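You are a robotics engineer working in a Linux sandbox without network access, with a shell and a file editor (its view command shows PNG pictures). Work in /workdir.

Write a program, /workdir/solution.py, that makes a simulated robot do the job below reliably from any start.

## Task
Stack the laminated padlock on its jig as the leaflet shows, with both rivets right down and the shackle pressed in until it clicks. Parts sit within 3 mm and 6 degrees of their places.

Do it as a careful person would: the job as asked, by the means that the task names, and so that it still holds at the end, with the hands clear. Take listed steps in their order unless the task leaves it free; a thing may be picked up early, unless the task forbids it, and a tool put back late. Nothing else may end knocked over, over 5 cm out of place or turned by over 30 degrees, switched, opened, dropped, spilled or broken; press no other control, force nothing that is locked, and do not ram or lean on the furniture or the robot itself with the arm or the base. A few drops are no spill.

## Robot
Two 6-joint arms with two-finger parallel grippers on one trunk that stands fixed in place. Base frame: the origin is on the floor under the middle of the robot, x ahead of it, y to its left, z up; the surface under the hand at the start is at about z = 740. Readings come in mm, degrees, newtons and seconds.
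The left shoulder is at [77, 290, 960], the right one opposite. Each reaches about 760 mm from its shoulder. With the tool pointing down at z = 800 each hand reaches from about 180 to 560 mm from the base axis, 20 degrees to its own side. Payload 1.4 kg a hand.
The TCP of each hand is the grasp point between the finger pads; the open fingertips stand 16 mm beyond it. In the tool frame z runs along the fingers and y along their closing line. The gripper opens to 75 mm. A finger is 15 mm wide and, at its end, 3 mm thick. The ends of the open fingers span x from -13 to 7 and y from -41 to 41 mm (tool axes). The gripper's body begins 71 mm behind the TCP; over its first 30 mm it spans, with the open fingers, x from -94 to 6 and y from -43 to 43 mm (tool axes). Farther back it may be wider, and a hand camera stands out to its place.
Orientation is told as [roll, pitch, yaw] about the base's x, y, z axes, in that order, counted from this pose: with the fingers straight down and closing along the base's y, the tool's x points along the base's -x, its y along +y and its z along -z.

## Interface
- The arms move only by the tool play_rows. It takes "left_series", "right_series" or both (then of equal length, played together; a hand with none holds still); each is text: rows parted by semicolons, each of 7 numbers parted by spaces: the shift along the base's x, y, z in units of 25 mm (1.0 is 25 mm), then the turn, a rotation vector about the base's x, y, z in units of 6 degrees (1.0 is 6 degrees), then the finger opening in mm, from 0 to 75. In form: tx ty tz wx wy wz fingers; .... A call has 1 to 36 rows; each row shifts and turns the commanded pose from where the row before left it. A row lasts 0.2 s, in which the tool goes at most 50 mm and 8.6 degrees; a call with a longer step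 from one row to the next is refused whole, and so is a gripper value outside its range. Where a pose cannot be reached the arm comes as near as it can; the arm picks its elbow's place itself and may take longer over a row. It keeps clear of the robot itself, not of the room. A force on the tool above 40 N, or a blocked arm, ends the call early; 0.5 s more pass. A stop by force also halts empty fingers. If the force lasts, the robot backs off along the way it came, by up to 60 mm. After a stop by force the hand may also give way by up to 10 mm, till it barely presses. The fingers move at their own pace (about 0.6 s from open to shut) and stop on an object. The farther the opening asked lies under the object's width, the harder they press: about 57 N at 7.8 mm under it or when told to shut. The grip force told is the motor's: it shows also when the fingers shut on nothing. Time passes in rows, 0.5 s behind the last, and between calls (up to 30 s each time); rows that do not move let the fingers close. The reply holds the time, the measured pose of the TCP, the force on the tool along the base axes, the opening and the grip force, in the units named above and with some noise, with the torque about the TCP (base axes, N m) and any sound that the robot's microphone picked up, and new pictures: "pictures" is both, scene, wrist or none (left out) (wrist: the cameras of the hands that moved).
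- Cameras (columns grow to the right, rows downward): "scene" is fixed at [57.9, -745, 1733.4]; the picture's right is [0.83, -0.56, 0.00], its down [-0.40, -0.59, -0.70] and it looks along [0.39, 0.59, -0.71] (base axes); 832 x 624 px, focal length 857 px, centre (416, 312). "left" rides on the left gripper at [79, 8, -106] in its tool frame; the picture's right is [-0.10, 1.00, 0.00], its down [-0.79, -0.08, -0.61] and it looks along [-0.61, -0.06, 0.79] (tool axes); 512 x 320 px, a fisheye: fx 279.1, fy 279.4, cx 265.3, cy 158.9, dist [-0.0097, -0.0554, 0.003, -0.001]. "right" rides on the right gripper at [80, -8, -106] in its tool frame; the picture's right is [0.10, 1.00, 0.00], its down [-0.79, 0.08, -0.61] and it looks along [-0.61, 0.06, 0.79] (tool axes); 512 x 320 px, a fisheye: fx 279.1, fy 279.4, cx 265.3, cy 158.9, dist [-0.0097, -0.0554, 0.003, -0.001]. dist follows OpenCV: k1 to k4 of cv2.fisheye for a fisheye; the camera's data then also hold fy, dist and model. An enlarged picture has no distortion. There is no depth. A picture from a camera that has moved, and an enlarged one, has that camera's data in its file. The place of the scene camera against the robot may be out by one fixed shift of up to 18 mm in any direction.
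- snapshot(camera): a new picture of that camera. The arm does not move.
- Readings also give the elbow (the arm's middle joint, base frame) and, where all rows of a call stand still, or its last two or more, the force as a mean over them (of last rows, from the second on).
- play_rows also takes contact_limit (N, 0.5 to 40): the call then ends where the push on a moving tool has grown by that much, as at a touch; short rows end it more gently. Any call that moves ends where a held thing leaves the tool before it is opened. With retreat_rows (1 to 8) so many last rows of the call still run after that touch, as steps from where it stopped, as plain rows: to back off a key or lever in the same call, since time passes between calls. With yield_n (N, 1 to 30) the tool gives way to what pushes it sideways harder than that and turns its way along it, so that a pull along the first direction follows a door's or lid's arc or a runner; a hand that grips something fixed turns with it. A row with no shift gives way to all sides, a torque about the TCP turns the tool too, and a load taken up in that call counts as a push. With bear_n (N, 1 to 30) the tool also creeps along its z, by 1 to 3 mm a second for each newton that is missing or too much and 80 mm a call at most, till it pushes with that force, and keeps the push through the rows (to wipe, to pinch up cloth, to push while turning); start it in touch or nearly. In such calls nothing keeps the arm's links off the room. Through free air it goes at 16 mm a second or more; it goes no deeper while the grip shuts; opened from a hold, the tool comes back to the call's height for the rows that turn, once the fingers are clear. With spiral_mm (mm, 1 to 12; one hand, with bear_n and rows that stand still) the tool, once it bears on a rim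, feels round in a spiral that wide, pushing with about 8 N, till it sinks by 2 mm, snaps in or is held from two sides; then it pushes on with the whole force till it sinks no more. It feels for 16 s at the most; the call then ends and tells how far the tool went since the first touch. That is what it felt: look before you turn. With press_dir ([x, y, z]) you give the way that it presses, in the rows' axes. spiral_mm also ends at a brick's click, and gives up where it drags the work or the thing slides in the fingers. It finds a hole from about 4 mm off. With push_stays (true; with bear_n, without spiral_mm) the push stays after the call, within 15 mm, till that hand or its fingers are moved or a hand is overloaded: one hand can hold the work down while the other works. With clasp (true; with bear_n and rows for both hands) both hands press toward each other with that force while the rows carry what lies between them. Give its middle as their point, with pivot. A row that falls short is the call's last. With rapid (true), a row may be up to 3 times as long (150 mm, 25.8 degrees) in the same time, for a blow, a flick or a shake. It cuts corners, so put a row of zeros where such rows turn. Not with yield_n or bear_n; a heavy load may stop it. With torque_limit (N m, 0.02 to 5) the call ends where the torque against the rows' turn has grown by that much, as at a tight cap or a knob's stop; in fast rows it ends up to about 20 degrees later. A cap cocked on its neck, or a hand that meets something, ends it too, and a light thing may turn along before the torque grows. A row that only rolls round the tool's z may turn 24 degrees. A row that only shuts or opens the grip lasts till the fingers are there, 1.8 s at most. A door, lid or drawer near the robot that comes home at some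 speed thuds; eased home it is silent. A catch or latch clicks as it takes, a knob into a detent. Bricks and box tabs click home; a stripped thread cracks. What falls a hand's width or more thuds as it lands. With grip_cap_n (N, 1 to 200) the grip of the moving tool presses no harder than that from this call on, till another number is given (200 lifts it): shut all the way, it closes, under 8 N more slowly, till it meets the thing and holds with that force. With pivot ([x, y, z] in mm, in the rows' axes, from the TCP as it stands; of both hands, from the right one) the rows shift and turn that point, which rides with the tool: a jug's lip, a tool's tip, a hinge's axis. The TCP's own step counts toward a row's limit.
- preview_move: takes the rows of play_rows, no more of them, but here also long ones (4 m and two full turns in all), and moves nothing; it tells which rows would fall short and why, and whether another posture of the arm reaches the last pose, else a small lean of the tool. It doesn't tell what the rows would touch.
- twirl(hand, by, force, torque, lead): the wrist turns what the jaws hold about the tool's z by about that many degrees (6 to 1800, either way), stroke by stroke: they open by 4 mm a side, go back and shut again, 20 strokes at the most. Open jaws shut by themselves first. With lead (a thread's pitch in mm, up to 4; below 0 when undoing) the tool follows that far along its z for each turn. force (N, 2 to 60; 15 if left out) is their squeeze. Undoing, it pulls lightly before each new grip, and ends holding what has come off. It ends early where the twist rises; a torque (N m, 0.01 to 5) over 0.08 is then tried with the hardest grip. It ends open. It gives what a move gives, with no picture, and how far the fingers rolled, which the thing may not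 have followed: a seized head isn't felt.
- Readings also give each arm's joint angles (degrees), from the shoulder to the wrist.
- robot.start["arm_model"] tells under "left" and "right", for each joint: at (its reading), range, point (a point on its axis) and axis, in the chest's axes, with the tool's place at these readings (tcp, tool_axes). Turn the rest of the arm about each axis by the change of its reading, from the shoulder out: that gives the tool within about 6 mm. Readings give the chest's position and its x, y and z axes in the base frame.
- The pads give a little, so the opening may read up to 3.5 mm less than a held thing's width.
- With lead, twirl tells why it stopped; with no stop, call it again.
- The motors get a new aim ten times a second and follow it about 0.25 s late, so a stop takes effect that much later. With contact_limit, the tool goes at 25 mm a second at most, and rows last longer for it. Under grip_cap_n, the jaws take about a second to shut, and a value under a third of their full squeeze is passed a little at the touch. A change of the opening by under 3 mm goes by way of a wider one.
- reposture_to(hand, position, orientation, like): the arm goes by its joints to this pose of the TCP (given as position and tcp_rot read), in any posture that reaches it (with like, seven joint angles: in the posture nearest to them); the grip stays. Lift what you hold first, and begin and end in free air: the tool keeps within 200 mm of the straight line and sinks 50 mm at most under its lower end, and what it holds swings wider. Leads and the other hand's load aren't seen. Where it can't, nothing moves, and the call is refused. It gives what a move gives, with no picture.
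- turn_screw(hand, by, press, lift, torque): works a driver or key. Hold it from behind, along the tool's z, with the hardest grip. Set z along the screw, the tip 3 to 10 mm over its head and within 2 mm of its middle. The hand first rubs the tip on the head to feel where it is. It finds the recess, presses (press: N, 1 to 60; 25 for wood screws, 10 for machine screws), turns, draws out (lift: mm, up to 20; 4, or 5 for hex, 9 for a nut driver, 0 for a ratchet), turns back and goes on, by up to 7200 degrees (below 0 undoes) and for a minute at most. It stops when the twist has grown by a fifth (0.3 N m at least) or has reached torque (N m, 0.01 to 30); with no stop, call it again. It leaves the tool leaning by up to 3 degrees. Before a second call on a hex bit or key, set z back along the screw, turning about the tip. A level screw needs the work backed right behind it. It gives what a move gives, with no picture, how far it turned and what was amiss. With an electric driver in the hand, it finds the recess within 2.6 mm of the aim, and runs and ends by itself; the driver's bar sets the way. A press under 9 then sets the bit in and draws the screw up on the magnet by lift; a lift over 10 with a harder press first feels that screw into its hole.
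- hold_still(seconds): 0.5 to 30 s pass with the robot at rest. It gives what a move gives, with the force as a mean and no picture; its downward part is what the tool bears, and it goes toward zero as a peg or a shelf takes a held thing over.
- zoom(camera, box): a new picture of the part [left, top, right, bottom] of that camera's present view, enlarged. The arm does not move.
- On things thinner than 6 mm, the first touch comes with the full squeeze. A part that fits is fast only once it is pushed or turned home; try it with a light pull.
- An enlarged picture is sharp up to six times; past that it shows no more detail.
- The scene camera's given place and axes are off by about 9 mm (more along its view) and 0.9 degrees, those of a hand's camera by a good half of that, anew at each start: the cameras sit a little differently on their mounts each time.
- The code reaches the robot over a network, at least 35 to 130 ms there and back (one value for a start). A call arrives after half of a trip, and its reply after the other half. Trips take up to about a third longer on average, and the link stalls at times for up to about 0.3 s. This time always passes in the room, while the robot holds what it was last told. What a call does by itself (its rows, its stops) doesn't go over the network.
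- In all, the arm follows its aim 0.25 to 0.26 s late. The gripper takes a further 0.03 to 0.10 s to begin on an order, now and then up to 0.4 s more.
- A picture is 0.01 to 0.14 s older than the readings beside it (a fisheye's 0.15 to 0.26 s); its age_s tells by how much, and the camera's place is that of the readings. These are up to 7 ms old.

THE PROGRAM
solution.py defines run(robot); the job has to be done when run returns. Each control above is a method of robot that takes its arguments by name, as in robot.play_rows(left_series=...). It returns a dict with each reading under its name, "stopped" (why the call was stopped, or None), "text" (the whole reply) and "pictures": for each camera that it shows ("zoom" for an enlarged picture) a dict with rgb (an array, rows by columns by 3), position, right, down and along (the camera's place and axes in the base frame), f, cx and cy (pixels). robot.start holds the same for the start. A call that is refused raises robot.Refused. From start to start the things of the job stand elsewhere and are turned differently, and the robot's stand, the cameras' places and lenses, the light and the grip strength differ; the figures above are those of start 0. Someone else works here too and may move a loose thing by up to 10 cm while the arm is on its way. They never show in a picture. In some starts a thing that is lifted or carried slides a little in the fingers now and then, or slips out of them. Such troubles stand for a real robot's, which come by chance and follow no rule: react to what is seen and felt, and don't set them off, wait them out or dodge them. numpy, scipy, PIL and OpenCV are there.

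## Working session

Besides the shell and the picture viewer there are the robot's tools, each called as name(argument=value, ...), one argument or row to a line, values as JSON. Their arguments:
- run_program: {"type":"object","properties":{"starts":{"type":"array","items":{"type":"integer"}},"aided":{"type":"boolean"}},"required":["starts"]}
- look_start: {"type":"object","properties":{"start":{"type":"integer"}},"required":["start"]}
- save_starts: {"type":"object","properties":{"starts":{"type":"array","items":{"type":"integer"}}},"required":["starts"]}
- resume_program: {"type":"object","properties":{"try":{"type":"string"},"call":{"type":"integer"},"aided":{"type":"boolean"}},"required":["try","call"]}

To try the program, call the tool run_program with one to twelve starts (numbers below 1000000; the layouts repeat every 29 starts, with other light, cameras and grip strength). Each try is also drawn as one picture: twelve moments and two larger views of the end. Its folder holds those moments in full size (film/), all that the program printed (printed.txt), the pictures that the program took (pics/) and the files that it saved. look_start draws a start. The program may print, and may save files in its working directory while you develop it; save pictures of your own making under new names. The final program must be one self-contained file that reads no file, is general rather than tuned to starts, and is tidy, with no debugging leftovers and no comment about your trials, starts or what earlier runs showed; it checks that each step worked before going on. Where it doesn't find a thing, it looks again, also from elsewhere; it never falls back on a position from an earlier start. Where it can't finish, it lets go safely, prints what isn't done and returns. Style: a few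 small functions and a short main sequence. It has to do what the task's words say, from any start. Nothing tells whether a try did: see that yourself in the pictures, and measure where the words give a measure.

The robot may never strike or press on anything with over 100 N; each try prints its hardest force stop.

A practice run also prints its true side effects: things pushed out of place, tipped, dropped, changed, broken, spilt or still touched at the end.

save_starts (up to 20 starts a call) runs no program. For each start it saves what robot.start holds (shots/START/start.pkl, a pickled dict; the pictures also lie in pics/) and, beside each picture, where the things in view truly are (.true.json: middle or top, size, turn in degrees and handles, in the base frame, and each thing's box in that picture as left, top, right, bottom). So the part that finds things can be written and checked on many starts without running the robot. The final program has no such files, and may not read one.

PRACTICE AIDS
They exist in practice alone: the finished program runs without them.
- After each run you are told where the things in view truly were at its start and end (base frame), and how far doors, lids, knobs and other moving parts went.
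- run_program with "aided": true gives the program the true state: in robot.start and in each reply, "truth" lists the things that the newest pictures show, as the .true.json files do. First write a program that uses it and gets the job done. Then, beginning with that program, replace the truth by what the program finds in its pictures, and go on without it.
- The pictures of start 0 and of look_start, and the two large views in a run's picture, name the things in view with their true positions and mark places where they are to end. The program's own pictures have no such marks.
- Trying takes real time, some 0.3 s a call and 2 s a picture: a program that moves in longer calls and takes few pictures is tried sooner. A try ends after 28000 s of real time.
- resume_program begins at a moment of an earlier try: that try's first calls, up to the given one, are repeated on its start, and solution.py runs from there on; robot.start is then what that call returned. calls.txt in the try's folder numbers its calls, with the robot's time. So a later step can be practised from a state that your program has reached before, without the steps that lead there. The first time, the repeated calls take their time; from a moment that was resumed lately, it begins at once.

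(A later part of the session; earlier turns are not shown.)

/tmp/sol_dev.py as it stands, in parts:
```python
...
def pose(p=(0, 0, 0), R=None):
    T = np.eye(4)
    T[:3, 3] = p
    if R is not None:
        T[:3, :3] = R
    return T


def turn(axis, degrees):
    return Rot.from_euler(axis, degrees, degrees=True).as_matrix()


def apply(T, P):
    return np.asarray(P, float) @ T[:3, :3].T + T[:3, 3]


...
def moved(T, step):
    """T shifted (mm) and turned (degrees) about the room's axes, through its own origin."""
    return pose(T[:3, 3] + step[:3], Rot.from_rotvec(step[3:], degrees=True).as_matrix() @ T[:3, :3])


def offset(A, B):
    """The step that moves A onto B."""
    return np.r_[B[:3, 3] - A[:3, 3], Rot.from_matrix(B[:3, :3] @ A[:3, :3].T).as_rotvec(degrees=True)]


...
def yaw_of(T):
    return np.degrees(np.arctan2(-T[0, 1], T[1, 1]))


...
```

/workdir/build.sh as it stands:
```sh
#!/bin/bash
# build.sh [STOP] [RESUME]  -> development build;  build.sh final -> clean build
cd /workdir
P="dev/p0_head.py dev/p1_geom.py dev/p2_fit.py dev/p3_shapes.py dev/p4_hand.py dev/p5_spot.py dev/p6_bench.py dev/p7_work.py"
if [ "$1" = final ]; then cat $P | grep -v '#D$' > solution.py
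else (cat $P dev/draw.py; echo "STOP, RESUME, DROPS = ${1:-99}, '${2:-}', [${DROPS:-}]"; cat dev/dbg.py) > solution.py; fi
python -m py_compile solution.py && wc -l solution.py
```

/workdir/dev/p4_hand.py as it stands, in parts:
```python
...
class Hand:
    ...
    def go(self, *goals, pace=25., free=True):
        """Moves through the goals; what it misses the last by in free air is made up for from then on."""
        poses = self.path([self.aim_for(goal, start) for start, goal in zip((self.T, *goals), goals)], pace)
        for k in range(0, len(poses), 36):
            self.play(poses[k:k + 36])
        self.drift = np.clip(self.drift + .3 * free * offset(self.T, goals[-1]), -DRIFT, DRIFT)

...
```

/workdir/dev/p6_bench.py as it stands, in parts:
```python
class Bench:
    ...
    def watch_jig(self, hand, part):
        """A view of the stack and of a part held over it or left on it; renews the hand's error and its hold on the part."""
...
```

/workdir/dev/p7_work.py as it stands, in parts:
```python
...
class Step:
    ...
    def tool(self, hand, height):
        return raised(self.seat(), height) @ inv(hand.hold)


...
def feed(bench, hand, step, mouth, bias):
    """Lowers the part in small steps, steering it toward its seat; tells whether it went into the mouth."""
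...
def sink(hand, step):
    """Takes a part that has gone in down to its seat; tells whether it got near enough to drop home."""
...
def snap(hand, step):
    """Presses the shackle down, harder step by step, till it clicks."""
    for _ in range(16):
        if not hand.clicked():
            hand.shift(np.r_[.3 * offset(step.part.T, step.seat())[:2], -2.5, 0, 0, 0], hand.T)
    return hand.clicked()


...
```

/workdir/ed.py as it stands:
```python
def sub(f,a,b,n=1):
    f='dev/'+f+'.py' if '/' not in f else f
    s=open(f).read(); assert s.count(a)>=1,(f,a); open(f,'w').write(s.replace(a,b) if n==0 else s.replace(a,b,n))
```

```bash
cd /workdir && cat dev/p5_spot.py dev/p6_bench.py dev/dbg.py; cat lg.sh st.py ed.py
```

```text
# ---------------------------------------------------------------- finding things

def bodies_of(things):
    return [body for thing in things for body in thing.bodies()]


def box_about(p, hx, hy):
    return lifted(rectangle(hx, hy, at=p[:2]), p[2])


def plan_about(middle, level, reach, pitch):
    """A level square grid of points."""
    steps = np.arange(-reach, reach, pitch)
    return np.dstack([*np.meshgrid(steps + middle[0], steps + middle[1]), np.full((len(steps),) * 2, level)])


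def matches(plan, turns, maps, anchor, apart):
    """The peaks of the maps, one for each turn, and the poses there; anchor is the thing's point that lies on the plan."""
    which, response = np.argmax(maps, 0), np.max(maps, 0)
    found = [k for k in peaks(response, 6, apart) if response.flat[k] > .4 * response.max()]
    return [(pose(plan.reshape(-1, 3)[k], turns[which.flat[k]]) @ pose(-np.array(anchor)), response.flat[k]) for k in found]


def colour_matches(view, thing, level, middle, reach):
    """Level poses within reach of middle at which the thing's top face stands out by its colour."""
    pitch = np.clip(thing.width / 14, 1.5, 3)
    plan = plan_about(middle, level + thing.top, reach, pitch)
    n, shade = len(plan), view.sample(view.pixels(plan)) - thing.colour
    grey = shade.mean(2, keepdims=True)
    unlike = ((shade - grey) ** 2).sum(2) / (.12 + .2 * thing.colour.std()) ** 2 + (grey[..., 0] / .33) ** 2
    like = np.float32(np.where(view.sees(plan.reshape(-1, 3)).reshape(n, n), np.exp(-.5 * unlike), .15))
    turns, maps = [turn('z', yaw) for yaw in ([0] if thing.round else range(-85, 91, 5))], []
    for R in turns:
        shifts = np.round(np.array(thing.border()) @ R.T / pitch).astype(int)
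        pad = np.abs(shifts).max()
        padded = np.pad(like, pad, constant_values=.15)
        inside, outside = [sum(padded[pad + y:, pad + x:][:n, :n] for x, y, _ in shift) / len(shift) for shift in shifts]
        maps.append(inside - outside)
    return matches(plan, turns, maps, (0, 0, thing.top), 9)


def outline_matches(view, part, level, middle, reach, turns):
    """Poses within reach of middle, in one of these turns, at which the part's edges run along edges of the picture."""
    pitch, eye = .5 + part.length / 64, view.T[:3, 3] - [*middle[:2], level]
    plan = plan_about(middle, level, reach + .5 * max(part.top, part.length), pitch)
    uv = view.pixels(plan)
    seen = view.sample(uv, view.free) * view.sees(plan.reshape(-1, 3)).reshape(uv.shape[:2])
    grain = bands(grain_of(view.sample(uv)) * seen[..., None], 1.3)
    turns, maps = [R for R in (part.shown(R, eye) for R in turns) if R is not None], []
    for R in turns:
        edges = placed(part.shape, pose(-R @ part.middle, R))(eye)
        here, ahead = [(P - (P - eye) * P[:, 2:] / (P[:, 2:] - eye[2]))[:, :2] for P in (edges[:, :3], edges[:, :3] + .1 * edges[:, 3:6])]
        cells = np.round(here[:, ::-1] / pitch).astype(int)
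        half = np.abs(cells).max(0)
        stencil = np.zeros((*(2 * half + 1), 2), np.float32)
        np.add.at(stencil, tuple((cells + half).T), -doubled(unit(ahead - here)) * edges[:, 6:])
        maps.append(sum(cv2.filter2D(grain[..., k], -1, stencil[..., k], borderType=cv2.BORDER_CONSTANT) for k in (0, 1)) / edges[:, 6].sum())
    return matches(plan, turns, maps, part.middle, 13)


def landed(view, part, T, solids):
    """T slid along the line of sight till the part's lowest side lies on what is under it."""
    middle, corners = apply(T, part.middle), part.corners(T)
    base, sight = corners[:, 2].min(), view.T[:3, 3] - middle
    foot = [*corners[corners[:, 2] < base + .7, :2].mean(0), base + .1]
    shifts = np.outer(TABLE + np.arange(0, 50, .2) - base, sight / sight[2])
    free = view.sees(middle + shifts)
    for solid in solids:
        free &= solid.gap(foot + shifts) > 0
    return pose(shifts[free.argmax()]) @ T


def seek_part(view, part, T, give, count, R=np.eye(3)):
    """Like seek, with give about level axes through the part's middle; it starts turned by R about these."""
    level = pose(apply(T, part.middle))
    own = pose(R=R) @ inv(level) @ T
    found, quality = seek(view, placed(part.shape, own), level, give, count)
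    return found @ own, quality


def seek_loose(view, part, T, give, count, R=np.eye(3)):
    """Like seek_part; a flat part seen edge-on does not count, since any straight line would pass for it."""
    T, quality = seek_part(view, part, T, give, count, R)
    return T, quality * (part.shown(T[:3, :3], view.T[:3, 3] - T[:3, 3]) is not None)


def sightings(view, part, middle, reach, solids, screen):
    """The likeliest poses of a part that lies loose within reach of middle, short of the screen: first upright, then fallen.

    Plates differ mainly in colour, so their outline alone is sought only once all have been told apart."""
    def likeliest(found, give):
        poses = [landed(view, part, T, solids) for T, _ in found]
        poses = [T for T in poses if all(solid.gap(lifted([apply(T, part.middle)[:2]], TABLE + 1)) > 0 for solid in screen)]
        fits = [seek_loose(view, part, T, give, 2) for T in poses]
        log('  sightings', [(apply(T, part.middle).round().tolist(), round(float(q), 2)) for T, q in fits])  #D
        poses = [T for T, quality in leading(fits, 8) if quality > .15]
        return [T for k, T in enumerate(poses) if all(norm(part.corners(T) - part.corners(U), axis=1).mean() > 3 for U in poses[:k])][:3]

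    if part.top < 20:
        yield from likeliest(colour_matches(view, part, TABLE + 12, middle, reach), LEVEL)
    if part.lying or part.T is not None:
        tiles = [middle[:2] + np.multiply(at, reach / 1.5) for at in itertools.product((-1, 0, 1), repeat=2)]
        found = [match for tile in tiles for match in outline_matches(view, part, TABLE + 18, tile, reach / 3, part.fallen(6))[:3 if part.lying else 6]]
        yield from likeliest(found, LEVEL if part.lying else ANY_WAY)


def scrutinise(view, part, T, solids):
    """The pose of a loose part near T; a round one may stand or lie any way. It counts as tilted only if that fits clearly better."""
    others = [pose(apply(T, part.middle), R) @ pose(-part.middle) for R in [np.eye(3), *part.fallen(20)] if part.round]
    plain = free = best(seek_loose(view, part, start, LEVEL, 2) for start in [T, *[landed(view, part, U, solids) for U in others]])
    for spin in (0, 0, 180):
        start = free[0] @ pose(R=turn('z', spin))
        tilts = [(0, 0), *disc(22, n=6)] if free is plain or free[1] < CERTAIN else []
        free = best([free, *[seek_loose(view, part, start, ANY_WAY, 2, turn('xy', tilt)) for tilt in tilts]])
    borne = seek_loose(view, part, landed(view, part, free[0], solids), [1, 1, .1, 2, 2, 2], 0)
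    log('  scrutinise', part.name, '%.2f' % plain[1], apply(plain[0], part.middle), 'borne %.2f' % borne[1], apply(borne[0], part.middle), '%.0f' % tilt_of(borne[0]), 'free %.2f' % free[1], apply(free[0], part.middle), '%.0f' % tilt_of(free[0]))  #D
    sunk = borne[0][2, 3] - free[0][2, 3]
    return best([plain, (borne[0], borne[1] - .04), (borne[0] if sunk > 0 else free[0], (free[1] - .1) * (sunk < 4))])


class Bench:
    """The two hands, of which hand is at work, and all that is known about the things before them."""

    def __init__(self, robot):
        sounds = []
        self.left, self.right = Hand(robot, 'left', sounds), Hand(robot, 'right', sounds)
        self.hand = self.left
        self.jig, self.plate_tray, self.parts_tray = make_jig(), make_plate_tray(), make_parts_tray()
        self.plates = make_plates()
        self.smalls = [make_rivet(), make_rivet(), make_shackle(), make_cylinder(), make_bar()]
        self.stands = dict(zip(self.smalls, [*RIVET_STANDS, SHACKLE_STAND]))
        self.stack, self.things = [], [self.jig, self.plate_tray, self.parts_tray, *self.plates, *self.smalls]

    def near(self, point, reach, but=None):
        known = [thing for thing in self.things if thing.T is not None and thing is not but]
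        return [thing for thing in known if norm(thing.T[:2, 3] - point[:2]) < reach + thing.length * .6]

    def extent(self):
        """The least and the greatest corner of the boards, in the jig's axes."""
        corners = apply(inv(self.jig.T), np.vstack([board.corners() for board in self.things[:3] if board.T is not None]))
        return corners.min(0), corners.max(0)

    def surroundings(self):
        """Solids that stand for the leaflet's easel behind the boards and for the other kit to their right."""
        (near, right, table), (far, _, _) = self.extent()
        easel = Solid([(far + 8 + x, y, table + z) for x, z in ((0, 0), (400, 0), (150, 260)) for y in (-900, 900)])
        kit = prism(rectangle(200, 200, at=(near + 175, right - 230)), table, table + 35)
        return [solid.at(self.jig.T) for solid in (easel, kit)]

    def travel(self, hand, goal):
        """Takes the hand to goal, clear over all that stands between."""
        load = np.vstack([gripper_cloud(hand.grip), *([hand.part.corners(hand.hold)] if hand.part else [])])
        boxes = np.array([(body.corners.min(0), body.corners.max(0)) for body in bodies_of(self.near(goal[:3, 3], 600, hand.part))]).reshape(-1, 2, 3)
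        line, levels = [hand.T, *map(hand.within_reach, sweep(hand.T, goal)[1:-1]), goal], []
        for T in line:
            P = apply(T, load)
            over = ((P[:, None, :2] > boxes[:, 0, :2] - 25) & (P[:, None, :2] < boxes[:, 1, :2] + 25)).all(2)
            levels.append(T[2, 3] + ((over * boxes[:, 1, 2]).max(1, initial=TABLE) + 20 - P[:, 2]).max())
        rising, falling = [np.maximum.accumulate(np.maximum(z, z[1:] + z[-1:])) for z in (levels, levels[::-1])]
        line = [raised(T, max(0, z - T[2, 3])) for T, z in zip(line, np.minimum(rising, falling[::-1]))]
        require(min(hand.bend(line[-1]), hand.bend(goal)) > 22, f'the {hand.side} arm cannot reach {goal[:3, 3].round()}')
        hand.go(*line, goal)

    def park(self, hand):
        if hand.sign * hand.T[1, 3] < 290:
            self.travel(hand, tool_at((350, 310 * hand.sign, 920), 0, 15))

    def make_room(self, hand):
        """Sets that hand to work, with the other one out of its way."""
        self.park(self.left if hand is self.right else self.right)
        self.hand = hand
        return hand

    def side_of(self, point):
        return self.left if point[1] > self.jig.T[1, 3] else self.right

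    def lookouts(self, hand, middle, first=0):
        """Takes the hand from one lookout over that place to the next."""
        for dx, dy, lean in np.roll([(0, 0, 15), (0, 60, 15), (0, -60, 20), (-70, 0, 10), (40, 0, 15)], -first, 0):
            goal = tool_at((np.clip(middle[0] - 91, 290, 460) + dx, middle[1] + dy * hand.sign, 950), 0, lean)
            if hand.bend(goal) > 25:
                self.travel(hand, goal)
                yield

    def locate(self, hand, view, things, cover=None, tries=2):
        """Sets the hand's error by known things in the view; cover may hide some of them. Each try searches wider."""
        tool, doubt = hand.T, 1.2 + min(norm(offset(hand.located_at, hand.read) * [1, 1, 1, 3, 3, 3]) / 25, 5)
        buried = [thing for thing in self.stack if thing in self.plates][:-1]
        shapes = [placed(thing.stacked if thing in self.stack else thing.shape, thing.T) for thing in things if thing not in buried]
        edges = placed(behind(joined(*shapes), bodies_of(things)), inv(tool))(apply(inv(tool), view.T[:3, 3]))
        clear, T, quality = view.past(cover.bodies(), 1.5) if cover else view, tool, 0
        for wider, count in ((0, 4), (4, 8), (12, 12))[:tries]:
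            if quality < SURE:
                found, better = seek(clear, joined(edges), tool, (doubt + wider) * np.array([1, 1, 1, .3, .3, .3]), count)
                T, quality = (found, better) if better > quality + .05 else (T, quality)
        DRAWN.append((joined(edges), T, copy.copy(clear))); log(' locate %.2f doubt %.1f' % (quality, doubt), offset(T, tool), 'twist %.3f' % hand.twist)  #D
        if quality < (FAIR if norm(offset(T, tool)[:3]) < 2 * doubt + 2 else SURE):
            return False
        hand.correct(view, T, tool)
        return True

    def overlook(self, hand, middle, reach, but):
        """A wide view about middle, by which the hand's error is set."""
        view = hand.look(box_about(middle, reach, reach))
        self.locate(hand, view, self.near(middle, 1.5 * reach, but), hand.part, 3)
        show(view, DRAWN, 'overlook')  #D
        return view

    def find_board(self, hand, view, board, middle):
        """Finds a board anywhere in the view and sets the hand's error by it."""
        turns = turn('z', np.arange(-88, 91, 4)[:, None])
        starts = colour_matches(view, board, board.level, middle, 230)[:2] + outline_matches(view, board, board.level, middle, 200, turns)[:2]
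        T, quality = best(seek(view, board.shape, T, [6, 6, 10, 3, 3, 3], 2) for T, _ in starts)
        show(view, [(board.shape, T)] if starts else [], f'{board.name} {quality:.2f}', between(pose(), T) if starts else '')  #D
        if quality < SURE:
            return False
        if board.T is None:
            board.T = pose([*T[:2, 3], board.level], turn('z', yaw_of(T)))
        hand.correct(view, T, board.T)
        return True

    def find_part(self, hand, view, part, middle, seats=(), least=FOUND):
        """Takes a close look at a part's stand, at these seats, and wherever it may lie loose about middle; tells whether it scores the least."""
        others = self.near(middle, 225, part)
        solids, fits = bodies_of(others), []
        outlines = [contour(corners) for solid in solids for corners in (solid.corners, solid.corners[len(solid.corners) // 2:])]
        known = behind(joined(*[placed(thing.shape, thing.T) for thing in others], *outlines), solids)
        screen = self.surroundings()
        view = view.without(known).past(solids + screen, -.8)
        stands = [self.parts_tray.T @ pose([*self.stands[part], 0])] if part in self.stands else []
        held = [(T, [1, 1, .5, 2.5, 2.5, 2], FAIR) for T in stands] + [(T, [1, 1, 3, 2, 2, 2], SURE) for T in seats]
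        for T, give, enough in itertools.chain(held, ((T, None, CERTAIN) for T in sightings(view, part, middle, 150, solids, screen))):
            close = hand.look(np.vstack([part.corners(T), box_about(apply(T, part.middle), 30, 30)]))
            if close.shows(part.corners(T)) and len(view.edges_of(part.shape, T)) > 20:
                close = close.without(known).past(solids, -.8)
                T, quality = seek(close, part.shape, T, give) if give else scrutinise(close, part, T, solids)
                fits.append((T, 1 if quality > enough else quality))
                show(close, [(part.shape, T)], f'{part.name} {quality:.2f}', apply(T, part.middle), 'tilt %.0f' % tilt_of(T), truth(part, T))  #D
                if quality > enough:
                    break
        T, quality = best(fits)
        if quality > least:
            part.T = T
        return quality > least

    def survey(self, hand, tray, parts):
        """Finds the jig, a tray and the parts that belong on it."""
        middle = np.array([515, 90 * hand.sign - 40, TABLE])
        for _ in self.lookouts(hand, middle):
            view = hand.look(box_about(middle, 140, 220))
            if self.find_board(hand, view, self.jig, middle) and self.find_board(hand, view, tray, middle):
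                view = self.overlook(hand, tray.T[:3, 3], 110, None)
                if all([self.find_part(hand, view, part, tray.T[:3, 3]) for part in parts if part.T is None]):
                    return
        raise Failure('not found: ' + ', '.join(thing.name for thing in (self.jig, tray, *parts) if thing.T is None))

    def search(self, part, place, seats, first):
        """Finds a part anew, first about that place and then farther off."""
        for middle in lifted(np.vstack([place[:2], disc(170, place[:2], 6)]), TABLE):
            hand = self.make_room(self.side_of(middle))
            for least, _ in zip(np.linspace(FOUND + .02, part.faint + .04, 5), self.lookouts(hand, middle, first)):
                if self.find_part(hand, self.overlook(hand, middle, 130, part), part, middle, seats, least):
                    return
        raise Failure(f'the {part.name} is not found')

    def refit(self, view, part, shape, T, tight, loose, margin=.06):
        """The pose of the part's shape near T, its score, and whether it is far off; it takes a clearly better fit to believe that."""
        view = view.past(bodies_of(self.near(T[:3, 3], 60, part)), -.4)
        if len(view.edges_of(shape, T)) < 12:
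            return T, FAIR, False
        close, quality = seek(view, shape, T, tight, 1)
        far, better = seek(view, shape, T, loose)
        log(' refit', part.name, '%.2f' % quality, between(T, close), '%.2f' % better, between(T, far))  #D
        DRAWN.append((shape, far if better > quality + margin else close, copy.copy(view)))  #D
        return (far, better - margin, True) if better - margin > quality else (close, quality, False)

    def watch_part(self, hand, part):
        """Looks at a loose part; renews the hand's error and the part's pose."""
        level = pose(apply(part.T, part.middle))
        view, own = hand.look(np.vstack([part.corners(), box_about(level[:3, 3], 22, 40)])), inv(level) @ part.T
        self.locate(hand, view, self.near(level[:3, 3], 70, None if part in self.plates else part))
        T, quality, _ = self.refit(view, part, placed(part.shape, own), level, [1, 1, .1, .2, .2, 1.5], [4, 4, 1 + 3 * part.astray(), 5, 5, 6])
        require(quality > part.faint, f'the {part.name} is not seen where it was')
        part.T = T @ own

    def watch_jig(self, hand, part):
        """A view of the stack and of a part held over it or left on it; renews the hand's error and its hold on the part."""
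        view = hand.look(np.vstack([part.corners(), apply(self.jig.T, box_about([0, 0, PEDESTAL], *((24, 42) if hand.part else (44, 56))))]))
        if hand.part:
            T, quality, slid = self.refit(view, part, part.shape, hand.T @ hand.taken, [.7, .3, .7, .5, 2, .4], [4, 1, 4, 2, 10, 1.5], .1)
            require(quality > part.faint, f'the {part.name} is not seen in the fingers')
            part.T, hand.hold = T, inv(hand.T) @ T
            hand.taken = hand.hold if slid else hand.taken
        require(self.locate(hand, view, [self.jig, *self.stack], part), 'the jig is not seen where it should be')
        return view

    def watch_seat(self, hand, part, guide):
        """Looks at a part left on the stack; renews its pose and tells whether it is seen there, a small one by its colour."""
        view = self.watch_jig(hand, part)
        part.T, quality, _ = self.refit(view, part, part.stacked, part.T, [.4, .4, .5, .3, .3, .7], [.6, .6, 4, 4, 4, 2])
        shade = np.median(view.sample(view.pixels(apply(part.T, part.border()[0]))[None])[0], 0)
        return quality > FOUND if part.length > 30 else norm(vivid(shade - part.colour)) < norm(vivid(shade - guide.colour))

import pickle, sys, time, traceback, os
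np.set_printoptions(precision=2, suppress=True, linewidth=220, floatmode='fixed')
STATE = dict(n=0, calls=0, robot=None, first=0, truth={}); DRAWN = []; LOGF = open('log.txt', 'w'); RECORD = []; WATCH = []
def log(*a):
    print(f"[{STATE['calls']}]", *a, file=LOGF, flush=True)
def sound(reply):
    return 'SOUND ' + str(reply['heard']) if 'heard' in reply else ''
def truth(part, T):
    c = [t for t in STATE['truth'].get('now', []) if t['name'] == part.name]
    if not c or T is None: return ''
    t = min(c, key=lambda t: norm(np.array(t['centre'][:2]) - T[:2, 3]))
    return f"TRUE {t['centre']} yaw {t['yaw']} tilt {t['tilt']} z {t['foot_top_z']}"
def show(view, items, title, *more):
    log('PIC', STATE['n'], title, *more)
    cv2.imwrite(f"v{STATE['n']:03d}.jpg", draw(view, items, f"{STATE['n']} {title}")[..., ::-1], [cv2.IMWRITE_JPEG_QUALITY, 92]); STATE['n'] += 1
def snapshot_state(bench):
    return copy.deepcopy(dict(things=[t.T for t in bench.things], stack=[bench.things.index(t) for t in bench.stack],
        hands=[{k: (bench.things.index(v) if k == 'part' and v else v) for k, v in h.__dict__.items() if k not in ('robot', 'reply', 'lens', 'model')} for h in (bench.left, bench.right)]))
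def checkpoint(bench, k):
    if k < STATE['first']: return True
    if k >= STOP: raise SystemExit
    log('=== STEP', k, 'cpu %.0f' % time.process_time(), 't', bench.left.reply['t'], bench.right.reply['t']); pickle.dump((k, snapshot_state(bench), dict(STATE['robot'].start)), open(f'state{k}.pkl', 'wb'))
def resume(bench):
    k, s, _ = pickle.load(open(RESUME, 'rb')); STATE['first'] = k
    for t, T in zip(bench.things, s['things']): t.T = T
    bench.stack = [bench.things[i] for i in s['stack']]
    for h, d in zip((bench.left, bench.right), s['hands']):
        h.__dict__.update(d); h.part = None if d['part'] is None else bench.things[d['part']]
class Spy:
    def __init__(self, robot):
        self.robot, self.start, self.Refused = robot, robot.start, robot.Refused
        if RESUME: self.start = pickle.load(open(RESUME, 'rb'))[2]
    def __getattr__(self, name):
        def call(**k):
            r = getattr(self.robot, name)(**k); STATE['calls'] += 1
            RECORD.append((name, k, {a: b for a, b in r.items() if a not in ('pictures',)}))
            if r.get('truth'): STATE['truth']['now'] = r['truth']['things'] if isinstance(r['truth'], dict) else r['truth']
            return r
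        return call
real_look = Hand.look
def look(hand, points):
    STATE['view'] = real_look(hand, points); DRAWN.clear(); return STATE['view']
Hand.look = look
def watched(name):
    real = getattr(Bench, name)
    def watch(bench, hand, part, *more):
        WATCH.append(dict(n=STATE['calls'], pic=STATE['n'], name=name, state=snapshot_state(bench), side=hand.side, part=bench.things.index(part)))
        try: return real(bench, hand, part, *more)
        finally:
            if name != 'watch_jig' or hand.part: show(STATE['view'], DRAWN, part.name, 'at', between(bench.jig.T, part.T), truth(part, part.T))
    setattr(Bench, name, watch)
for name in ('watch_part', 'watch_jig', 'watch_seat'): watched(name)
real_find = Bench.find_part
def find_part(bench, hand, view, part, middle, seats=(), *more):
    WATCH.append(dict(n=STATE['calls'], pic=STATE['n'], name='find', state=snapshot_state(bench), side=hand.side, part=bench.things.index(part), viewT=view.T, middle=middle, seats=seats, wide=STATE['wide']))
    return real_find(bench, hand, view, part, middle, seats, *more)
Bench.find_part = find_part
real_over = Bench.overlook
def overlook(bench, *a):
    STATE['wide'] = STATE['calls']; return real_over(bench, *a)
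Bench.overlook = overlook
DROPPED = set()
def sabotage(bench, hand, step):
    k = bench.things.index(step.part)
    if k not in DROPS or k in DROPPED: return
    DROPPED.add(k); rng = np.random.default_rng(int(abs(hand.joints.sum()) * 1000))
    way = (step.seat() @ inv(hand.hold))[:3, 3] - hand.T[:3, 3]; way[2] = 0
    up = raised(hand.T, max(30, PIN_TIPS + 765 - step.part.corners()[:, 2].min()) + rng.uniform(0, 15)); hand.go(up); hand.go(pose(way * rng.uniform(.1, .95)) @ up)
    hand.fingers_to(min(hand.opening + 8, 75)); hand.go(raised(hand.T, 15)); hand.fingers_to(0); log('SABOTAGE', step.part.name)
    raise Trouble('dropped on purpose')
real_prepare = prepare
def prepare(bench):
    resume(bench) if RESUME else real_prepare(bench)
real_run = run
def run(robot):
    STATE['robot'] = Spy(robot)
    try: real_run(STATE['robot'])
    except SystemExit: pass
    except Exception as e:
        log(traceback.format_exc()); print(repr(e)[:200])
    pickle.dump((RECORD, {a: b for a, b in robot.start.items() if a != 'pictures'}), open('record.pkl', 'wb')); pickle.dump(WATCH, open('watch.pkl', 'wb'))
    log('END cpu %.0f' % time.process_time())
#!/bin/bash
# lg.sh RUN FROMSTEP TOSTEP [grep-pattern-to-drop]
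f=$(ls -d runs/$1 runs/$1* 2>/dev/null|head -1)/log.txt
awk -v a=$2 -v b=$3 '/=== STEP/{s=$4} s>=a&&s<=b&&s!=""' $f | grep -vE "${4:-  play}" | sed -E 's/ +/ /g; s/\[ /[/g; s/ yaw -?[0-9.]+ tilt/ tilt/; s/\.0,/,/g; s/\.0\]/]/g; s/ error \[[^]]*\]//; s/ sag \[[^]]*\]//' | cut -c1-170
import re,sys,glob
for d in sorted(glob.glob(f'runs/{sys.argv[1]}*')):
    L=open(d+'/log.txt').read().split('\n'); k=None; out={}
    for l in L:
        m=re.search(r'=== STEP (\d+)',l)
        if m: k=int(m[1]); out[k]=''
        if k is None: continue
        if re.search(r' feed 0 ',l): out[k]+='f'
        if 'gripped' in l and 'TROUBLE' not in l: out[k]+='g'
        if 'TROUBLE' in l: out[k]+='!'
        if 'snap' in l: out[k]+='S'
        m=re.search(r'release at \[(.*?)\]',l)
        if m: out[k]+='(%.0f)'%float(m[1].split()[2])
    print(d[5:].replace('_start',':'),' '.join(f'{k}:{v}' for k,v in out.items()), '|', re.sub(r'\s+',' ',L[-2])[:30])
def sub(f,a,b,n=1):
    f='dev/'+f+'.py' if '/' not in f else f
    s=open(f).read(); assert s.count(a)>=1,(f,a); open(f,'w').write(s.replace(a,b) if n==0 else s.replace(a,b,n))
```

```bash
cd /workdir && python st.py 035; ls runs | tail -30; for d in runs/035*; do echo $d; tail -3 $d/printed.txt | cut -c1-200; done
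```

```text
035:10 0:gf(2) 1:gf(2) 2:gf(-1) 3:gf(1) 4:gf(2) 5:gf(2) 6:gf(2) 7:gf(3) 8:gff(2) 9:gf(2) 10:g!ggffffffff!f!gfffffffff!ffffffffff!gffff(10)!f!gffff!f!gfffff!ff! | [1401] END cpu 304
035:16 0:gf(3) 1:gff(2) 2:gf(-1) 3:gf(3) 4:g!gf(3) 5:gf(3) 6:gf(2) 7:g!gff(3) 8:gf(1) 9:gf(1) 10:g!ggff(2)S | [832] END cpu 2005
035:20 0:gf(2) 1:gfff(2) 2:gf(1) 3:gf(2) 4:gf(2) 5:gf(1) 6:gfff(1) 7:gf(3) 8:gf(2) 9:gfff(3) 10:g!gg!gffffff!f!gfffff(7)S | [889] END cpu 186
035:22 0:gf(0) 1:gf(2) 2:gf(1) 3:gf(1) 4:gf(1) 5:gf(-1) 6:gf(1) 7:gf(0) 8:gf(2) 9:gf(2) 10:g!ggfffffffffffffff!ffffff!gfffffffffffffff!ffffffffff!!!!!ggffffffffffffff! | [1769] END cpu 392
035:24 0:gf(1) 1:gf(1) 2:gf(1) 3:gf(0) 4:gf(4) 5:gff(3) 6:gff(2) 7:gf(2) 8:gff(2) 9:gf(3) 10:g!ggff(5)S | [580] END cpu 135
035:6 0:gf(0) 1:gf(1) 2:gf(0) 3:gff(1) 4:gf(1) 5:gf(-0) 6:gf(1) 7:gf(0) 8:gf(2) 9:gff(2) 10:g!ggffffffffffffff!fffffffffffffff!gff(6)S | [1159] END cpu 252
030_start8
031_start11
031_start13
031_start3
031_start5
031_start7
031_start9
032_start100
032_start101
032_start102
032_start103
032_start104
032_start105
032_start106
032_start107
032_start108
032_start109
033_start1
033_start10
033_start15
033_start19
033_start4
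033_start6
034_start10
035_start10
035_start16
035_start20
035_start22
035_start24
035_start6
runs/035_start10
Trying again: the shackle is not seen in the fingers.
Trying again: the jig is not seen where it should be.
Stopped: the shackle could not be fitted. Not fitted: shackle
runs/035_start16
Trying again: stopped in row 12 (left hand): the held thing left the tool; the commanded pose is now the measured one.
Trying again: stopped in row 10 (left hand): the held thing left the tool; the commanded pose is now the measured one.
Trying again: dropped on purpose.
runs/035_start20
Trying again: the shackle is not seen where it was.
Trying again: the jig is not seen where it should be.
Trying again: the jig is not seen where it should be.
runs/035_start22
Trying again: the shackle is not seen where it was.
Trying again: the shackle does not go in.
Stopped: the shackle could not be fitted. Not fitted: shackle
runs/035_start24
Trying again: dropped on purpose.
runs/035_start6
Trying again: dropped on purpose.
Trying again: the shackle does not go in.
Trying again: the shackle does not go in.
```

```bash
cd /workdir && ./lg.sh 035_start22 10 10 "  play| refit| locate| settle" | head -120 | cut -c1-150
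```

```text
[374] === STEP 10 cpu 84 t 382.8 454.8
[374] plan shackle right direct cost 0.4 own lean 20 tool [20.00 2.15 0.09] open 54.4 foot 34.0
[376] PIC 133 overlook
[377] PIC 134 shackle at [56.81 -135.11 -2.52 2.21 0.16 0.36] TRUE [562, -184, 780] tilt 3 z [746, 813]
[379] PIC 135 shackle at [56.82 -135.09 -2.51 2.25 0.19 0.54] TRUE [562, -184, 780] tilt 3 z [746, 813]
[382] PIC 136 shackle at [56.69 -135.09 -2.50 2.29 0.21 0.44] TRUE [562, -184, 780] tilt 3 z [746, 813]
[383] gripped 42.4 [-0.26 0.20 0.06 0.14 1.04 -0.16]
[388] SABOTAGE shackle
[388] TROUBLE dropped on purpose
[394] PIC 137 overlook
[395] PIC 138 shackle 0.09 [568.75 -192.97 778.00] tilt 0 TRUE [556, -162, 764] tilt 90 z [746, 781]
[395] sightings [([479, -228, 762], 0.11), ([469, -225, 753], 0.12), ([468, -274, 753], 0.1), ([472, -151, 753], 0.15), ([515, -173, 753], 0.11), ([46
[396] scrutinise shackle 0.45 [562.59 -174.33 757.80] borne 0.66 [560.90 -170.39 768.58] 90 free 0.70 [563.13 -170.58 765.24] 89
[396] PIC 139 shackle 0.62 [560.90 -170.39 768.58] tilt 90 TRUE [556, -162, 764] tilt 90 z [746, 781]
[397] scrutinise shackle 0.27 [540.61 -149.52 752.80] borne 0.29 [546.92 -145.58 752.47] 72 free 0.35 [542.74 -145.81 758.56] 71
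[397] PIC 140 shackle 0.27 [540.61 -149.52 752.80] tilt 90 TRUE [556, -162, 764] tilt 90 z [746, 781]
[398] scrutinise shackle 0.26 [549.64 -144.50 752.80] borne 0.32 [537.05 -148.48 760.40] 66 free 0.33 [542.84 -148.22 752.10] 67
[398] PIC 141 shackle 0.28 [537.05 -148.48 760.40] tilt 66 TRUE [556, -162, 764] tilt 90 z [746, 781]
[398] plan shackle right rough cost 17.2 own lean 76 tool [15.00 0.07 6.59] open 20.3 foot 54.2
[400] PIC 142 overlook
[401] PIC 143 shackle at [77.33 -98.77 15.71 101.51 -10.79 -83.14] TRUE [556, -162, 764] tilt 90 z [746, 781]
[404] PIC 144 shackle at [77.14 -98.98 15.75 101.57 -10.67 -83.12] TRUE [556, -162, 764] tilt 90 z [746, 781]
[409] PIC 145 shackle at [76.86 -98.95 15.69 101.49 -10.73 -83.13] TRUE [556, -162, 764] tilt 90 z [746, 781]
[410] gripped 9.8 [0.41 -0.08 0.61 -0.18 -0.90 0.06]
[411] lay down shackle cost 11.3 [377.35 -228.08 741.50] [18.00 0.00 -90.00] part tilt 88
[413] PIC 146 overlook
[419] PIC 147 overlook
[420] PIC 148 shackle 0.14 [567.88 -193.57 777.90] tilt 1 TRUE [363, -225, 745] tilt 90 z [740, 750]
[420] sightings [([338, -273, 746], 0.08), ([347, -300, 746], 0.02), ([347, -311, 746], 0.01), ([370, -238, 746], 0.49), ([337, -247, 746], 0.18), ([3
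[421] scrutinise shackle 0.77 [369.89 -237.83 746.19] borne 0.80 [369.75 -237.98 746.44] 89 free 0.80 [369.55 -238.08 746.78] 90
[421] PIC 149 shackle 0.77 [369.89 -237.83 746.19] tilt 90 TRUE [363, -225, 745] tilt 90 z [740, 750]
[421] plan shackle right direct cost 7.1 own lean 55 tool [-35.00 0.00 106.83] open 54.4 foot 28.5
[423] PIC 150 overlook
[424] PIC 151 shackle at [-132.92 -208.28 -3.40 -82.97 57.38 78.55] TRUE [363, -225, 745] tilt 90 z [740, 750]
[426] PIC 152 shackle at [-133.08 -208.11 -4.84 -82.36 55.99 78.37] TRUE [363, -225, 745] tilt 90 z [740, 750]
[432] PIC 153 shackle at [-133.00 -208.95 -4.85 -82.26 56.07 78.26] TRUE [363, -225, 745] tilt 90 z [740, 750]
[438] PIC 154 shackle at [-133.06 -209.65 -4.85 -82.14 56.16 78.14] TRUE [363, -225, 745] tilt 90 z [740, 750]
[444] gripped 41.9 [3.12 1.07 0.01 0.06 -0.62 0.07]
[446] PIC 155 overlook
[447] PIC 156 shackle at [-14.57 -12.60 45.53 -1.88 3.17 0.38] TRUE [493, -59, 827] tilt 4 z [794, 861]
[449] PIC 157 shackle at [-6.98 -7.41 40.05 -0.78 1.42 -0.56] TRUE [501, -54, 822] tilt 2 z [789, 855]
[449] feed 0 gap 3.8 [6.83 7.58 -28.85 0.79 -1.41 0.62] lag [-3.66 -3.07 -2.69]
[450] feed 1 gap 4.9 [-1.02 1.05 -29.88 -0.20 -0.11 0.62] lag [-0.83 -2.19 -1.31]
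[452] PIC 158 shackle at [2.39 1.55 42.92 0.35 -0.79 -0.46] TRUE [508, -46, 825] tilt 0 z [792, 858]
[452] feed 2 gap 6.7 [-2.52 -1.41 -31.72 -0.35 0.79 0.52] lag [0.26 -1.15 2.12]
[453] feed 3 gap 4.5 [-0.85 -1.17 -29.53 -0.20 0.48 0.38] lag [0.34 -0.36 1.09]
[455] PIC 159 shackle at [0.07 1.04 40.66 0.14 -0.38 -0.21] TRUE [506, -46, 823] tilt 0 z [790, 855]
[455] feed 4 gap 4.5 [-0.21 -0.89 -29.46 -0.14 0.38 0.28] lag [0.38 -0.29 2.78]
[456] feed 5 gap 2.3 [0.52 -0.53 -27.34 -0.04 0.07 -0.05] lag [-0.08 -0.04 2.71]
[458] PIC 160 shackle at [-1.49 1.28 38.21 0.05 0.20 0.22] TRUE [505, -46, 820] tilt 1 z [788, 853]
[458] feed 6 gap 2.0 [1.36 -1.13 -27.01 -0.05 -0.20 -0.16] lag [-0.48 -0.14 3.36]
[459] feed 7 gap 1.0 [0.96 -0.98 -25.97 -0.05 -0.20 -0.16] lag [-0.97 0.45 2.97]
[461] PIC 161 shackle at [-0.45 0.86 36.65 0.23 0.07 0.33] TRUE [506, -47, 818] tilt 1 z [785, 851]
[461] feed 8 gap 0.4 [0.31 -0.71 -25.45 -0.23 -0.08 -0.27] lag [-1.57 0.83 4.14]
[462] feed 9 gap -4.1 [-0.72 0.21 -20.88 -0.22 -0.07 0.03] lag [-0.94 0.80 2.57]
[463] PIC 162 shackle at [0.09 -0.40 31.93 0.11 -0.05 0.09] TRUE [507, -48, 814] tilt 1 z [781, 846]
[463] feed 0 gap 6.0 [-0.22 0.55 -20.73 -0.11 0.04 -0.02] lag [-1.03 0.64 3.14]
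[464] feed 1 gap 3.7 [-0.61 0.09 -18.35 -0.11 0.04 -0.02] lag [-0.50 0.67 3.90]
[466] PIC 163 shackle at [0.32 -0.34 28.10 0.06 -0.36 -0.01] TRUE [507, -48, 810] tilt 1 z [777, 842]
[466] feed 2 gap 2.2 [-0.46 0.49 -16.90 -0.06 0.36 0.08] lag [-0.39 0.95 4.38]
[467] feed 3 gap 0.1 [-0.37 0.28 -14.81 -0.06 0.26 0.08] lag [-0.21 0.80 3.39]
[469] PIC 164 shackle at [1.32 0.31 26.57 0.30 -0.29 0.02] TRUE [508, -47, 808] tilt 1 z [776, 841]
[469] feed 4 gap 0.7 [-1.46 -0.17 -15.37 -0.30 0.29 0.05] lag [0.83 0.97 6.61]
[470] feed 5 gap -0.0 [-2.08 -1.32 -14.66 -0.40 0.69 0.18] lag [2.64 2.26 8.79]
[472] PIC 165 shackle at [2.94 0.59 26.27 0.45 -1.20 -0.20] TRUE [509, -47, 808] tilt 0 z [776, 841]
[472] feed 6 gap 0.4 [-3.07 -0.45 -15.07 -0.46 1.19 0.27] lag [3.91 2.24 12.17]
[473] feed 7 gap -0.3 [-3.67 -0.19 -14.43 -0.46 1.69 -0.04] lag [5.63 2.18 13.52]
[475] PIC 166 shackle at [3.21 0.65 26.28 0.51 -1.99 0.09] TRUE [508, -47, 808] tilt 1 z [775, 841]
[475] feed 8 gap 0.4 [-3.34 -0.50 -15.08 -0.52 1.98 -0.03] lag [6.21 3.32 14.23]
[476] feed 9 gap -0.3 [-3.58 -0.43 -14.36 -0.67 2.29 0.02] lag [7.71 3.36 13.42]
[478] PIC 167 shackle at [3.43 0.67 26.27 0.71 -2.58 0.01] TRUE [508, -47, 808] tilt 1 z [775, 841]
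[478] feed 10 gap 0.4 [-3.56 -0.53 -15.07 -0.72 2.58 0.05] lag [8.57 3.84 14.12]
[480] PIC 168 shackle at [-5.53 -3.73 49.65 -0.74 1.99 -0.55] TRUE [501, -51, 831] tilt 3 z [799, 864]
[481] feed 0 gap 11.8 [2.13 1.43 -36.77 -0.24 -0.29 0.41] lag [-0.37 0.64 2.71]
[482] feed 1 gap 5.7 [2.67 2.58 -30.69 0.08 -0.59 0.41] lag [-2.00 -1.29 0.28]
[484] PIC 169 shackle at [-1.47 -1.54 41.30 -0.20 0.12 -0.10] TRUE [504, -49, 823] tilt 1 z [790, 856]
[484] feed 2 gap 5.1 [1.33 1.69 -30.10 0.20 -0.12 0.16] lag [-2.49 -1.71 -0.02]
[485] feed 3 gap 1.8 [1.85 1.89 -26.84 0.36 -0.32 0.11] lag [-3.72 -2.87 -2.14]
[487] PIC 170 shackle at [-1.81 -1.39 38.00 -0.32 0.36 0.06] TRUE [505, -48, 820] tilt 1 z [787, 852]
[487] feed 4 gap 1.8 [1.67 1.55 -26.80 0.32 -0.35 0.00] lag [-3.96 -3.20 -1.82]
[488] feed 5 gap 1.6 [0.04 0.15 -26.65 0.05 -0.05 -0.01] lag [-3.57 -2.96 -1.45]
[490] PIC 171 shackle at [-0.42 -0.20 36.42 -0.09 -0.02 0.19] TRUE [506, -47, 818] tilt 1 z [785, 851]
[490] feed 6 gap 0.2 [0.28 0.35 -25.22 0.09 0.02 -0.12] lag [-3.81 -3.38 -1.56]
[491] feed 7 gap -3.4 [-0.45 -0.05 -21.60 0.09 0.03 -0.02] lag [-3.44 -3.39 -2.18]
[493] PIC 172 shackle at [0.99 0.76 31.34 -0.05 -0.19 -0.01] TRUE [507, -46, 813] tilt 1 z [780, 846]
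[493] feed 8 gap -4.9 [-1.13 -0.61 -20.14 0.05 0.19 0.08] lag [-2.65 -2.35 -0.81]
[494] PIC 173 shackle at [1.00 0.77 31.34 -0.05 -0.13 -0.02] TRUE [507, -46, 813] tilt 1 z [780, 846]
[494] feed 0 gap 5.4 [-1.13 -0.62 -20.14 0.05 0.13 0.09] lag [-2.65 -2.35 -0.81]
[495] feed 1 gap 5.1 [-2.04 -0.71 -19.82 -0.06 0.33 0.12] lag [-1.15 -1.86 0.92]
[497] PIC 174 shackle at [1.59 1.11 31.03 0.22 -0.53 0.11] TRUE [508, -46, 813] tilt 0 z [780, 845]
[497] feed 2 gap 5.1 [-1.72 -0.96 -19.83 -0.22 0.53 -0.05] lag [-0.43 -0.99 2.13]
[498] feed 3 gap 2.9 [-1.20 -0.42 -17.60 -0.27 0.63 -0.03] lag [-0.05 -0.99 1.10]
[500] PIC 175 shackle at [0.48 0.25 28.64 0.25 -0.46 0.11] TRUE [507, -47, 810] tilt 1 z [778, 843]
[500] feed 4 gap 2.7 [-0.62 -0.10 -17.44 -0.25 0.46 -0.04] lag [-0.15 -0.89 1.92]
[501] feed 5 gap 1.9 [-0.90 -0.08 -16.63 -0.25 0.46 -0.04] lag [0.37 -0.95 2.50]
[503] PIC 176 shackle at [0.45 0.22 27.81 0.20 -0.88 0.02] TRUE [507, -47, 810] tilt 1 z [777, 842]
[503] feed 6 gap 1.9 [-0.59 -0.07 -16.61 -0.20 0.88 0.05] lag [0.34 -1.37 3.02]
[504] feed 7 gap 0.9 [-1.00 -0.64 -15.65 -0.04 0.67 0.00] lag [0.98 -0.72 3.04]
[506] PIC 177 shackle at [0.48 0.29 26.40 0.04 -0.39 0.05] TRUE [507, -47, 808] tilt 1 z [775, 841]
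[506] feed 8 gap 0.5 [-0.62 -0.15 -15.20 -0.04 0.39 0.01] lag [1.94 -0.29 5.66]
[507] feed 9 gap -0.4 [-1.21 -0.71 -14.33 -0.20 0.59 -0.04] lag [3.13 0.32 7.74]
[509] PIC 178 shackle at [2.33 1.13 26.42 0.49 -1.20 0.03] TRUE [508, -46, 808] tilt 0 z [776, 841]
[509] feed 10 gap 0.5 [-2.46 -0.98 -15.22 -0.50 1.20 0.03] lag [4.94 1.66 11.25]
[510] feed 11 gap -0.1 [-2.74 -0.73 -14.62 -0.70 1.60 0.09] lag [6.31 1.84 12.52]
[512] PIC 179 shackle at [2.68 1.10 26.46 0.75 -1.92 -0.12] TRUE [508, -46, 808] tilt 1 z [776, 841]
[512] feed 12 gap 0.6 [-2.81 -0.95 -15.26 -0.76 1.92 0.18] lag [7.59 2.48 13.07]
[513] feed 13 gap 0.2 [-2.83 -1.06 -14.90 -0.95 2.23 0.24] lag [8.81 2.98 12.62]
[515] PIC 180 shackle at [2.73 1.03 26.51 0.97 -2.45 -0.25] TRUE [508, -47, 808] tilt 1 z [775, 841]
[515] feed 14 gap 0.6 [-2.87 -0.89 -15.31 -0.98 2.45 0.32] lag [9.75 3.53 12.98]
[517] PIC 181 shackle at [-3.64 -2.41 51.61 -0.72 1.20 -0.21] TRUE [503, -50, 833] tilt 2 z [801, 866]
[518] feed 0 gap 14.2 [-0.53 0.02 -39.16 -0.26 0.11 0.28] lag [-0.05 0.47 2.97]
[519] feed 1 gap 9.2 [0.65 1.33 -34.23 -0.15 0.01 0.35] lag [-0.80 -0.80 1.58]
[521] PIC 182 shackle at [-1.91 -1.79 41.75 -0.31 0.38 0.02] TRUE [504, -49, 824] tilt 1 z [791, 857]
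[521] feed 2 gap 5.6 [0.97 1.94 -30.55 0.32 -0.38 0.05] lag [-1.59 -2.15 1.10]
[522] feed 3 gap 3.8 [-0.03 0.37 -28.83 0.04 -0.08 -0.07] lag [-1.33 -2.05 0.63]
[524] PIC 183 shackle at [-1.85 -1.17 38.11 -0.23 0.11 0.05] TRUE [505, -48, 820] tilt 1 z [787, 853]
[524] feed 4 gap 1.9 [0.92 1.33 -26.91 0.23 -0.11 0.02] lag [-1.60 -2.23 0.96]
[525] feed 5 gap -0.2 [1.07 1.23 -24.80 0.29 -0.21 -0.00] lag [-2.27 -2.93 -0.54]
[527] PIC 184 shackle at [-0.23 0.19 35.95 0.08 -0.24 0.16] TRUE [506, -47, 818] tilt 1 z [785, 850]
[527] feed 6 gap -0.2 [-0.71 -0.04 -24.75 -0.08 0.24 -0.09] lag [-1.62 -2.80 2.03]
```

```bash
cd /workdir && mkdir -p old/v3e && cp -r dev old/v3e/ && cat > /tmp/e.py <<'EOF'
from ed import sub
sub('p7_work', '''    spoilt lists the tool's poses at which a grip has failed."""

    def __init__(self, part, guide, at, mouths, depth, drop, foot, lean, clicks=False):
        self.part, self.guide, self.at, self.clicks, self.spoilt = part, guide, at, clicks, []
        self.mouths, self.mouth, self.depth, self.drop, self.foot, self.lean = mouths, mouths[0], depth, drop, foot, lean

    def seat(self):
        return pose(apply(self.guide.T, self.at), turn('z', yaw_of(self.guide.T)))
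''', '''    grope is the way in which its pose in the fingers is least sure, and spoilt lists the tool's poses at which a grip has failed."""

    def __init__(self, part, guide, at, mouths, depth, drop, foot, lean, grope=(.8, 0, 0, 0, 0, 0), clicks=False):
        self.part, self.guide, self.at, self.clicks, self.spoilt = part, guide, at, clicks, []
        self.mouths, self.mouth, self.depth, self.drop, self.foot, self.lean = mouths, mouths[0], depth, drop, foot, lean
        self.grope, self.bias = np.array(grope), np.zeros(6)

    def biased(self, times):
        """The same step, aimed so many times grope beside its seat."""
        step = copy.copy(self)
        step.bias = times * self.grope
        return step

    def seat(self):
        return moved(pose(apply(self.guide.T, self.at), turn('z', yaw_of(self.guide.T))), self.bias)
''')
sub('p7_work', "34, 57, clicks=True)]", "34, 57, (0, 0, 0, 0, 0, -4), clicks=True)]")
sub('p7_work', "def feed(bench, hand, step, mouth, bias):", "def feed(bench, hand, step, mouth):")
sub('p7_work', "offset(part.T, step.seat()) + np.eye(6)[0] * bias, step", "offset(part.T, step.seat()), step")
sub('p7_work', "< 3 + abs(bias)", "< 3 + norm(step.bias[:2])")
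sub('p7_work', '''    for attempt, bias in enumerate([0, 0, -.8, .8, 0, 1.6, -1.6, 2.4]):
        if attempt:
            hand.go(step.tool(hand, step.mouth + 22), pace=10.)
        bench.watch_jig(hand, step.part)
        hand.go(step.tool(hand, step.mouth + 13), pace=8.)
        if all(feed(bench, hand, step, mouth, bias) for mouth in step.mouths) and sink(hand, step) and (not step.clicks or snap(hand, step)):
''', '''    for attempt, step in enumerate(map(step.biased, (0, 0, 1, -1, 0, 2, -2, 3))):
        if attempt:
            hand.go(step.tool(hand, step.mouth + 22), pace=10.)
        bench.watch_jig(hand, step.part)
        hand.go(step.tool(hand, step.mouth + 13), pace=8.)
        if all(feed(bench, hand, step, mouth) for mouth in step.mouths) and sink(hand, step) and (not step.clicks or snap(hand, step)):
''')
EOF
PYTHONPATH=. python /tmp/e.py && DROPS=11 ./build.sh; for r in 035_start10 035_start6 035_start20; do echo $r; grep -E "TRUE.*yaw" runs/$r/log.txt | grep -E "shackle at" | awk '{print}' | sed -E 's/.*TRUE//' | awk '{print $5}' | tr '\n' ' ' | cut -c1-700; echo; done
```

```text
1480 solution.py
035_start10
-90.0 -90.0 -90.0 -90.0 -171.0 -171.0 -171.0 -167.0 -167.0 -167.0 -167.0 95.0 96.0 97.0 97.0 96.0 96.0 96.0 96.0 96.0 96.0 96.0 97.0 97.0 97.0 97.0 97.0 97.0 96.0 97.0 97.0 97.0 97.0 97.0 97.0 97.0 97.0 98.0 98.0 98.0 98.0 97.0 97.0 97.0 98.0 98.0 98.0 98.0 98.0 98.0 98.0 98.0 98.0 99.0 99.0 97.0 97.0 97.0 -169.0 -169.0 -169.0 95.0 96.0 96.0 96.0 96.0 96.0 96.0 96.0 96.0 96.0 96.0 96.0 96.0 96.0 96.0 96.0 96.0 96.0 96.0 96.0 96.0 96.0 96.0 96.0 96.0 96.0 96.0 96.0 96.0 97.0 96.0 97.0 96.0 96.0 96.0 96.0 97.0 97.0 97.0 97.0 97.0 97.0 97.0 97.0 97.0 97.0 97.0 97.0 97.0 97.0 97.0 97.0 97.0 98.0 97.0 97.0 98.0 98.0 98.0 98.0 98.0 97.0 97.0 98.0 98.0 98.0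 98.0 98.0 98.0 98.0 99.0 98.0 99.0 99.0 9

035_start6
-90.0 -90.0 -90.0 -51.0 -51.0 -51.0 1.0 1.0 1.0 1.0 -87.0 -86.0 -86.0 -86.0 -86.0 -86.0 -86.0 -86.0 -86.0 -86.0 -86.0 -86.0 -86.0 -86.0 -86.0 -86.0 -86.0 -86.0 -86.0 -86.0 -86.0 -86.0 -86.0 -86.0 -86.0 -86.0 -86.0 -86.0 -86.0 -85.0 -86.0 -86.0 -86.0 -86.0 -86.0 -85.0 -85.0 -85.0 -85.0 -85.0 -85.0 -85.0 -85.0 -86.0 -86.0 -86.0 -86.0 -85.0 -85.0 -85.0 -85.0 -85.0 -85.0 -85.0 -85.0 -85.0 -85.0 -85.0 -85.0 -85.0 -85.0 -85.0 -85.0 -85.0 -85.0 -85.0 -85.0 -85.0 -85.0 -85.0 -85.0 -84.0 -85.0 -85.0 -85.0 -85.0 -85.0 -84.0 -84.0 -84.0 -84.0 -84.0 -84.0 -84.0 -84.0 -84.0 -84.0 -84.0 -84.0 -85.0 -84.0 -85.0 -84.0 -84.0 -84.0 -84.0 -84.0 -84.0 -84.0 -84.0 -84.0 -84.0 -84.0 -84.0 -84.0 -84.0 -84.0 -84.0 

035_start20
-90.0 -90.0 -90.0 -90.0 19.0 19.0 19.0 -115.0 -115.0 -115.0 -173.0 -173.0 -173.0 -173.0 -173.0 93.0 94.0 94.0 94.0 94.0 94.0 94.0 94.0 94.0 94.0 94.0 95.0 94.0 94.0 94.0 94.0 94.0 94.0 94.0 94.0 94.0 94.0 94.0 94.0 94.0 95.0 95.0 95.0 95.0 95.0 95.0 95.0 95.0 95.0 95.0 95.0 96.0 96.0 96.0 95.0 95.0 95.0 95.0 -171.0 -171.0 -171.0 -171.0 92.0 93.0 93.0 93.0 93.0 93.0 93.0 93.0 93.0 93.0 93.0 93.0 93.0 93.0 94.0 94.0 94.0 93.0 93.0 93.0 93.0 93.0 94.0 94.0 94.0 94.0 94.0 92.0 
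```

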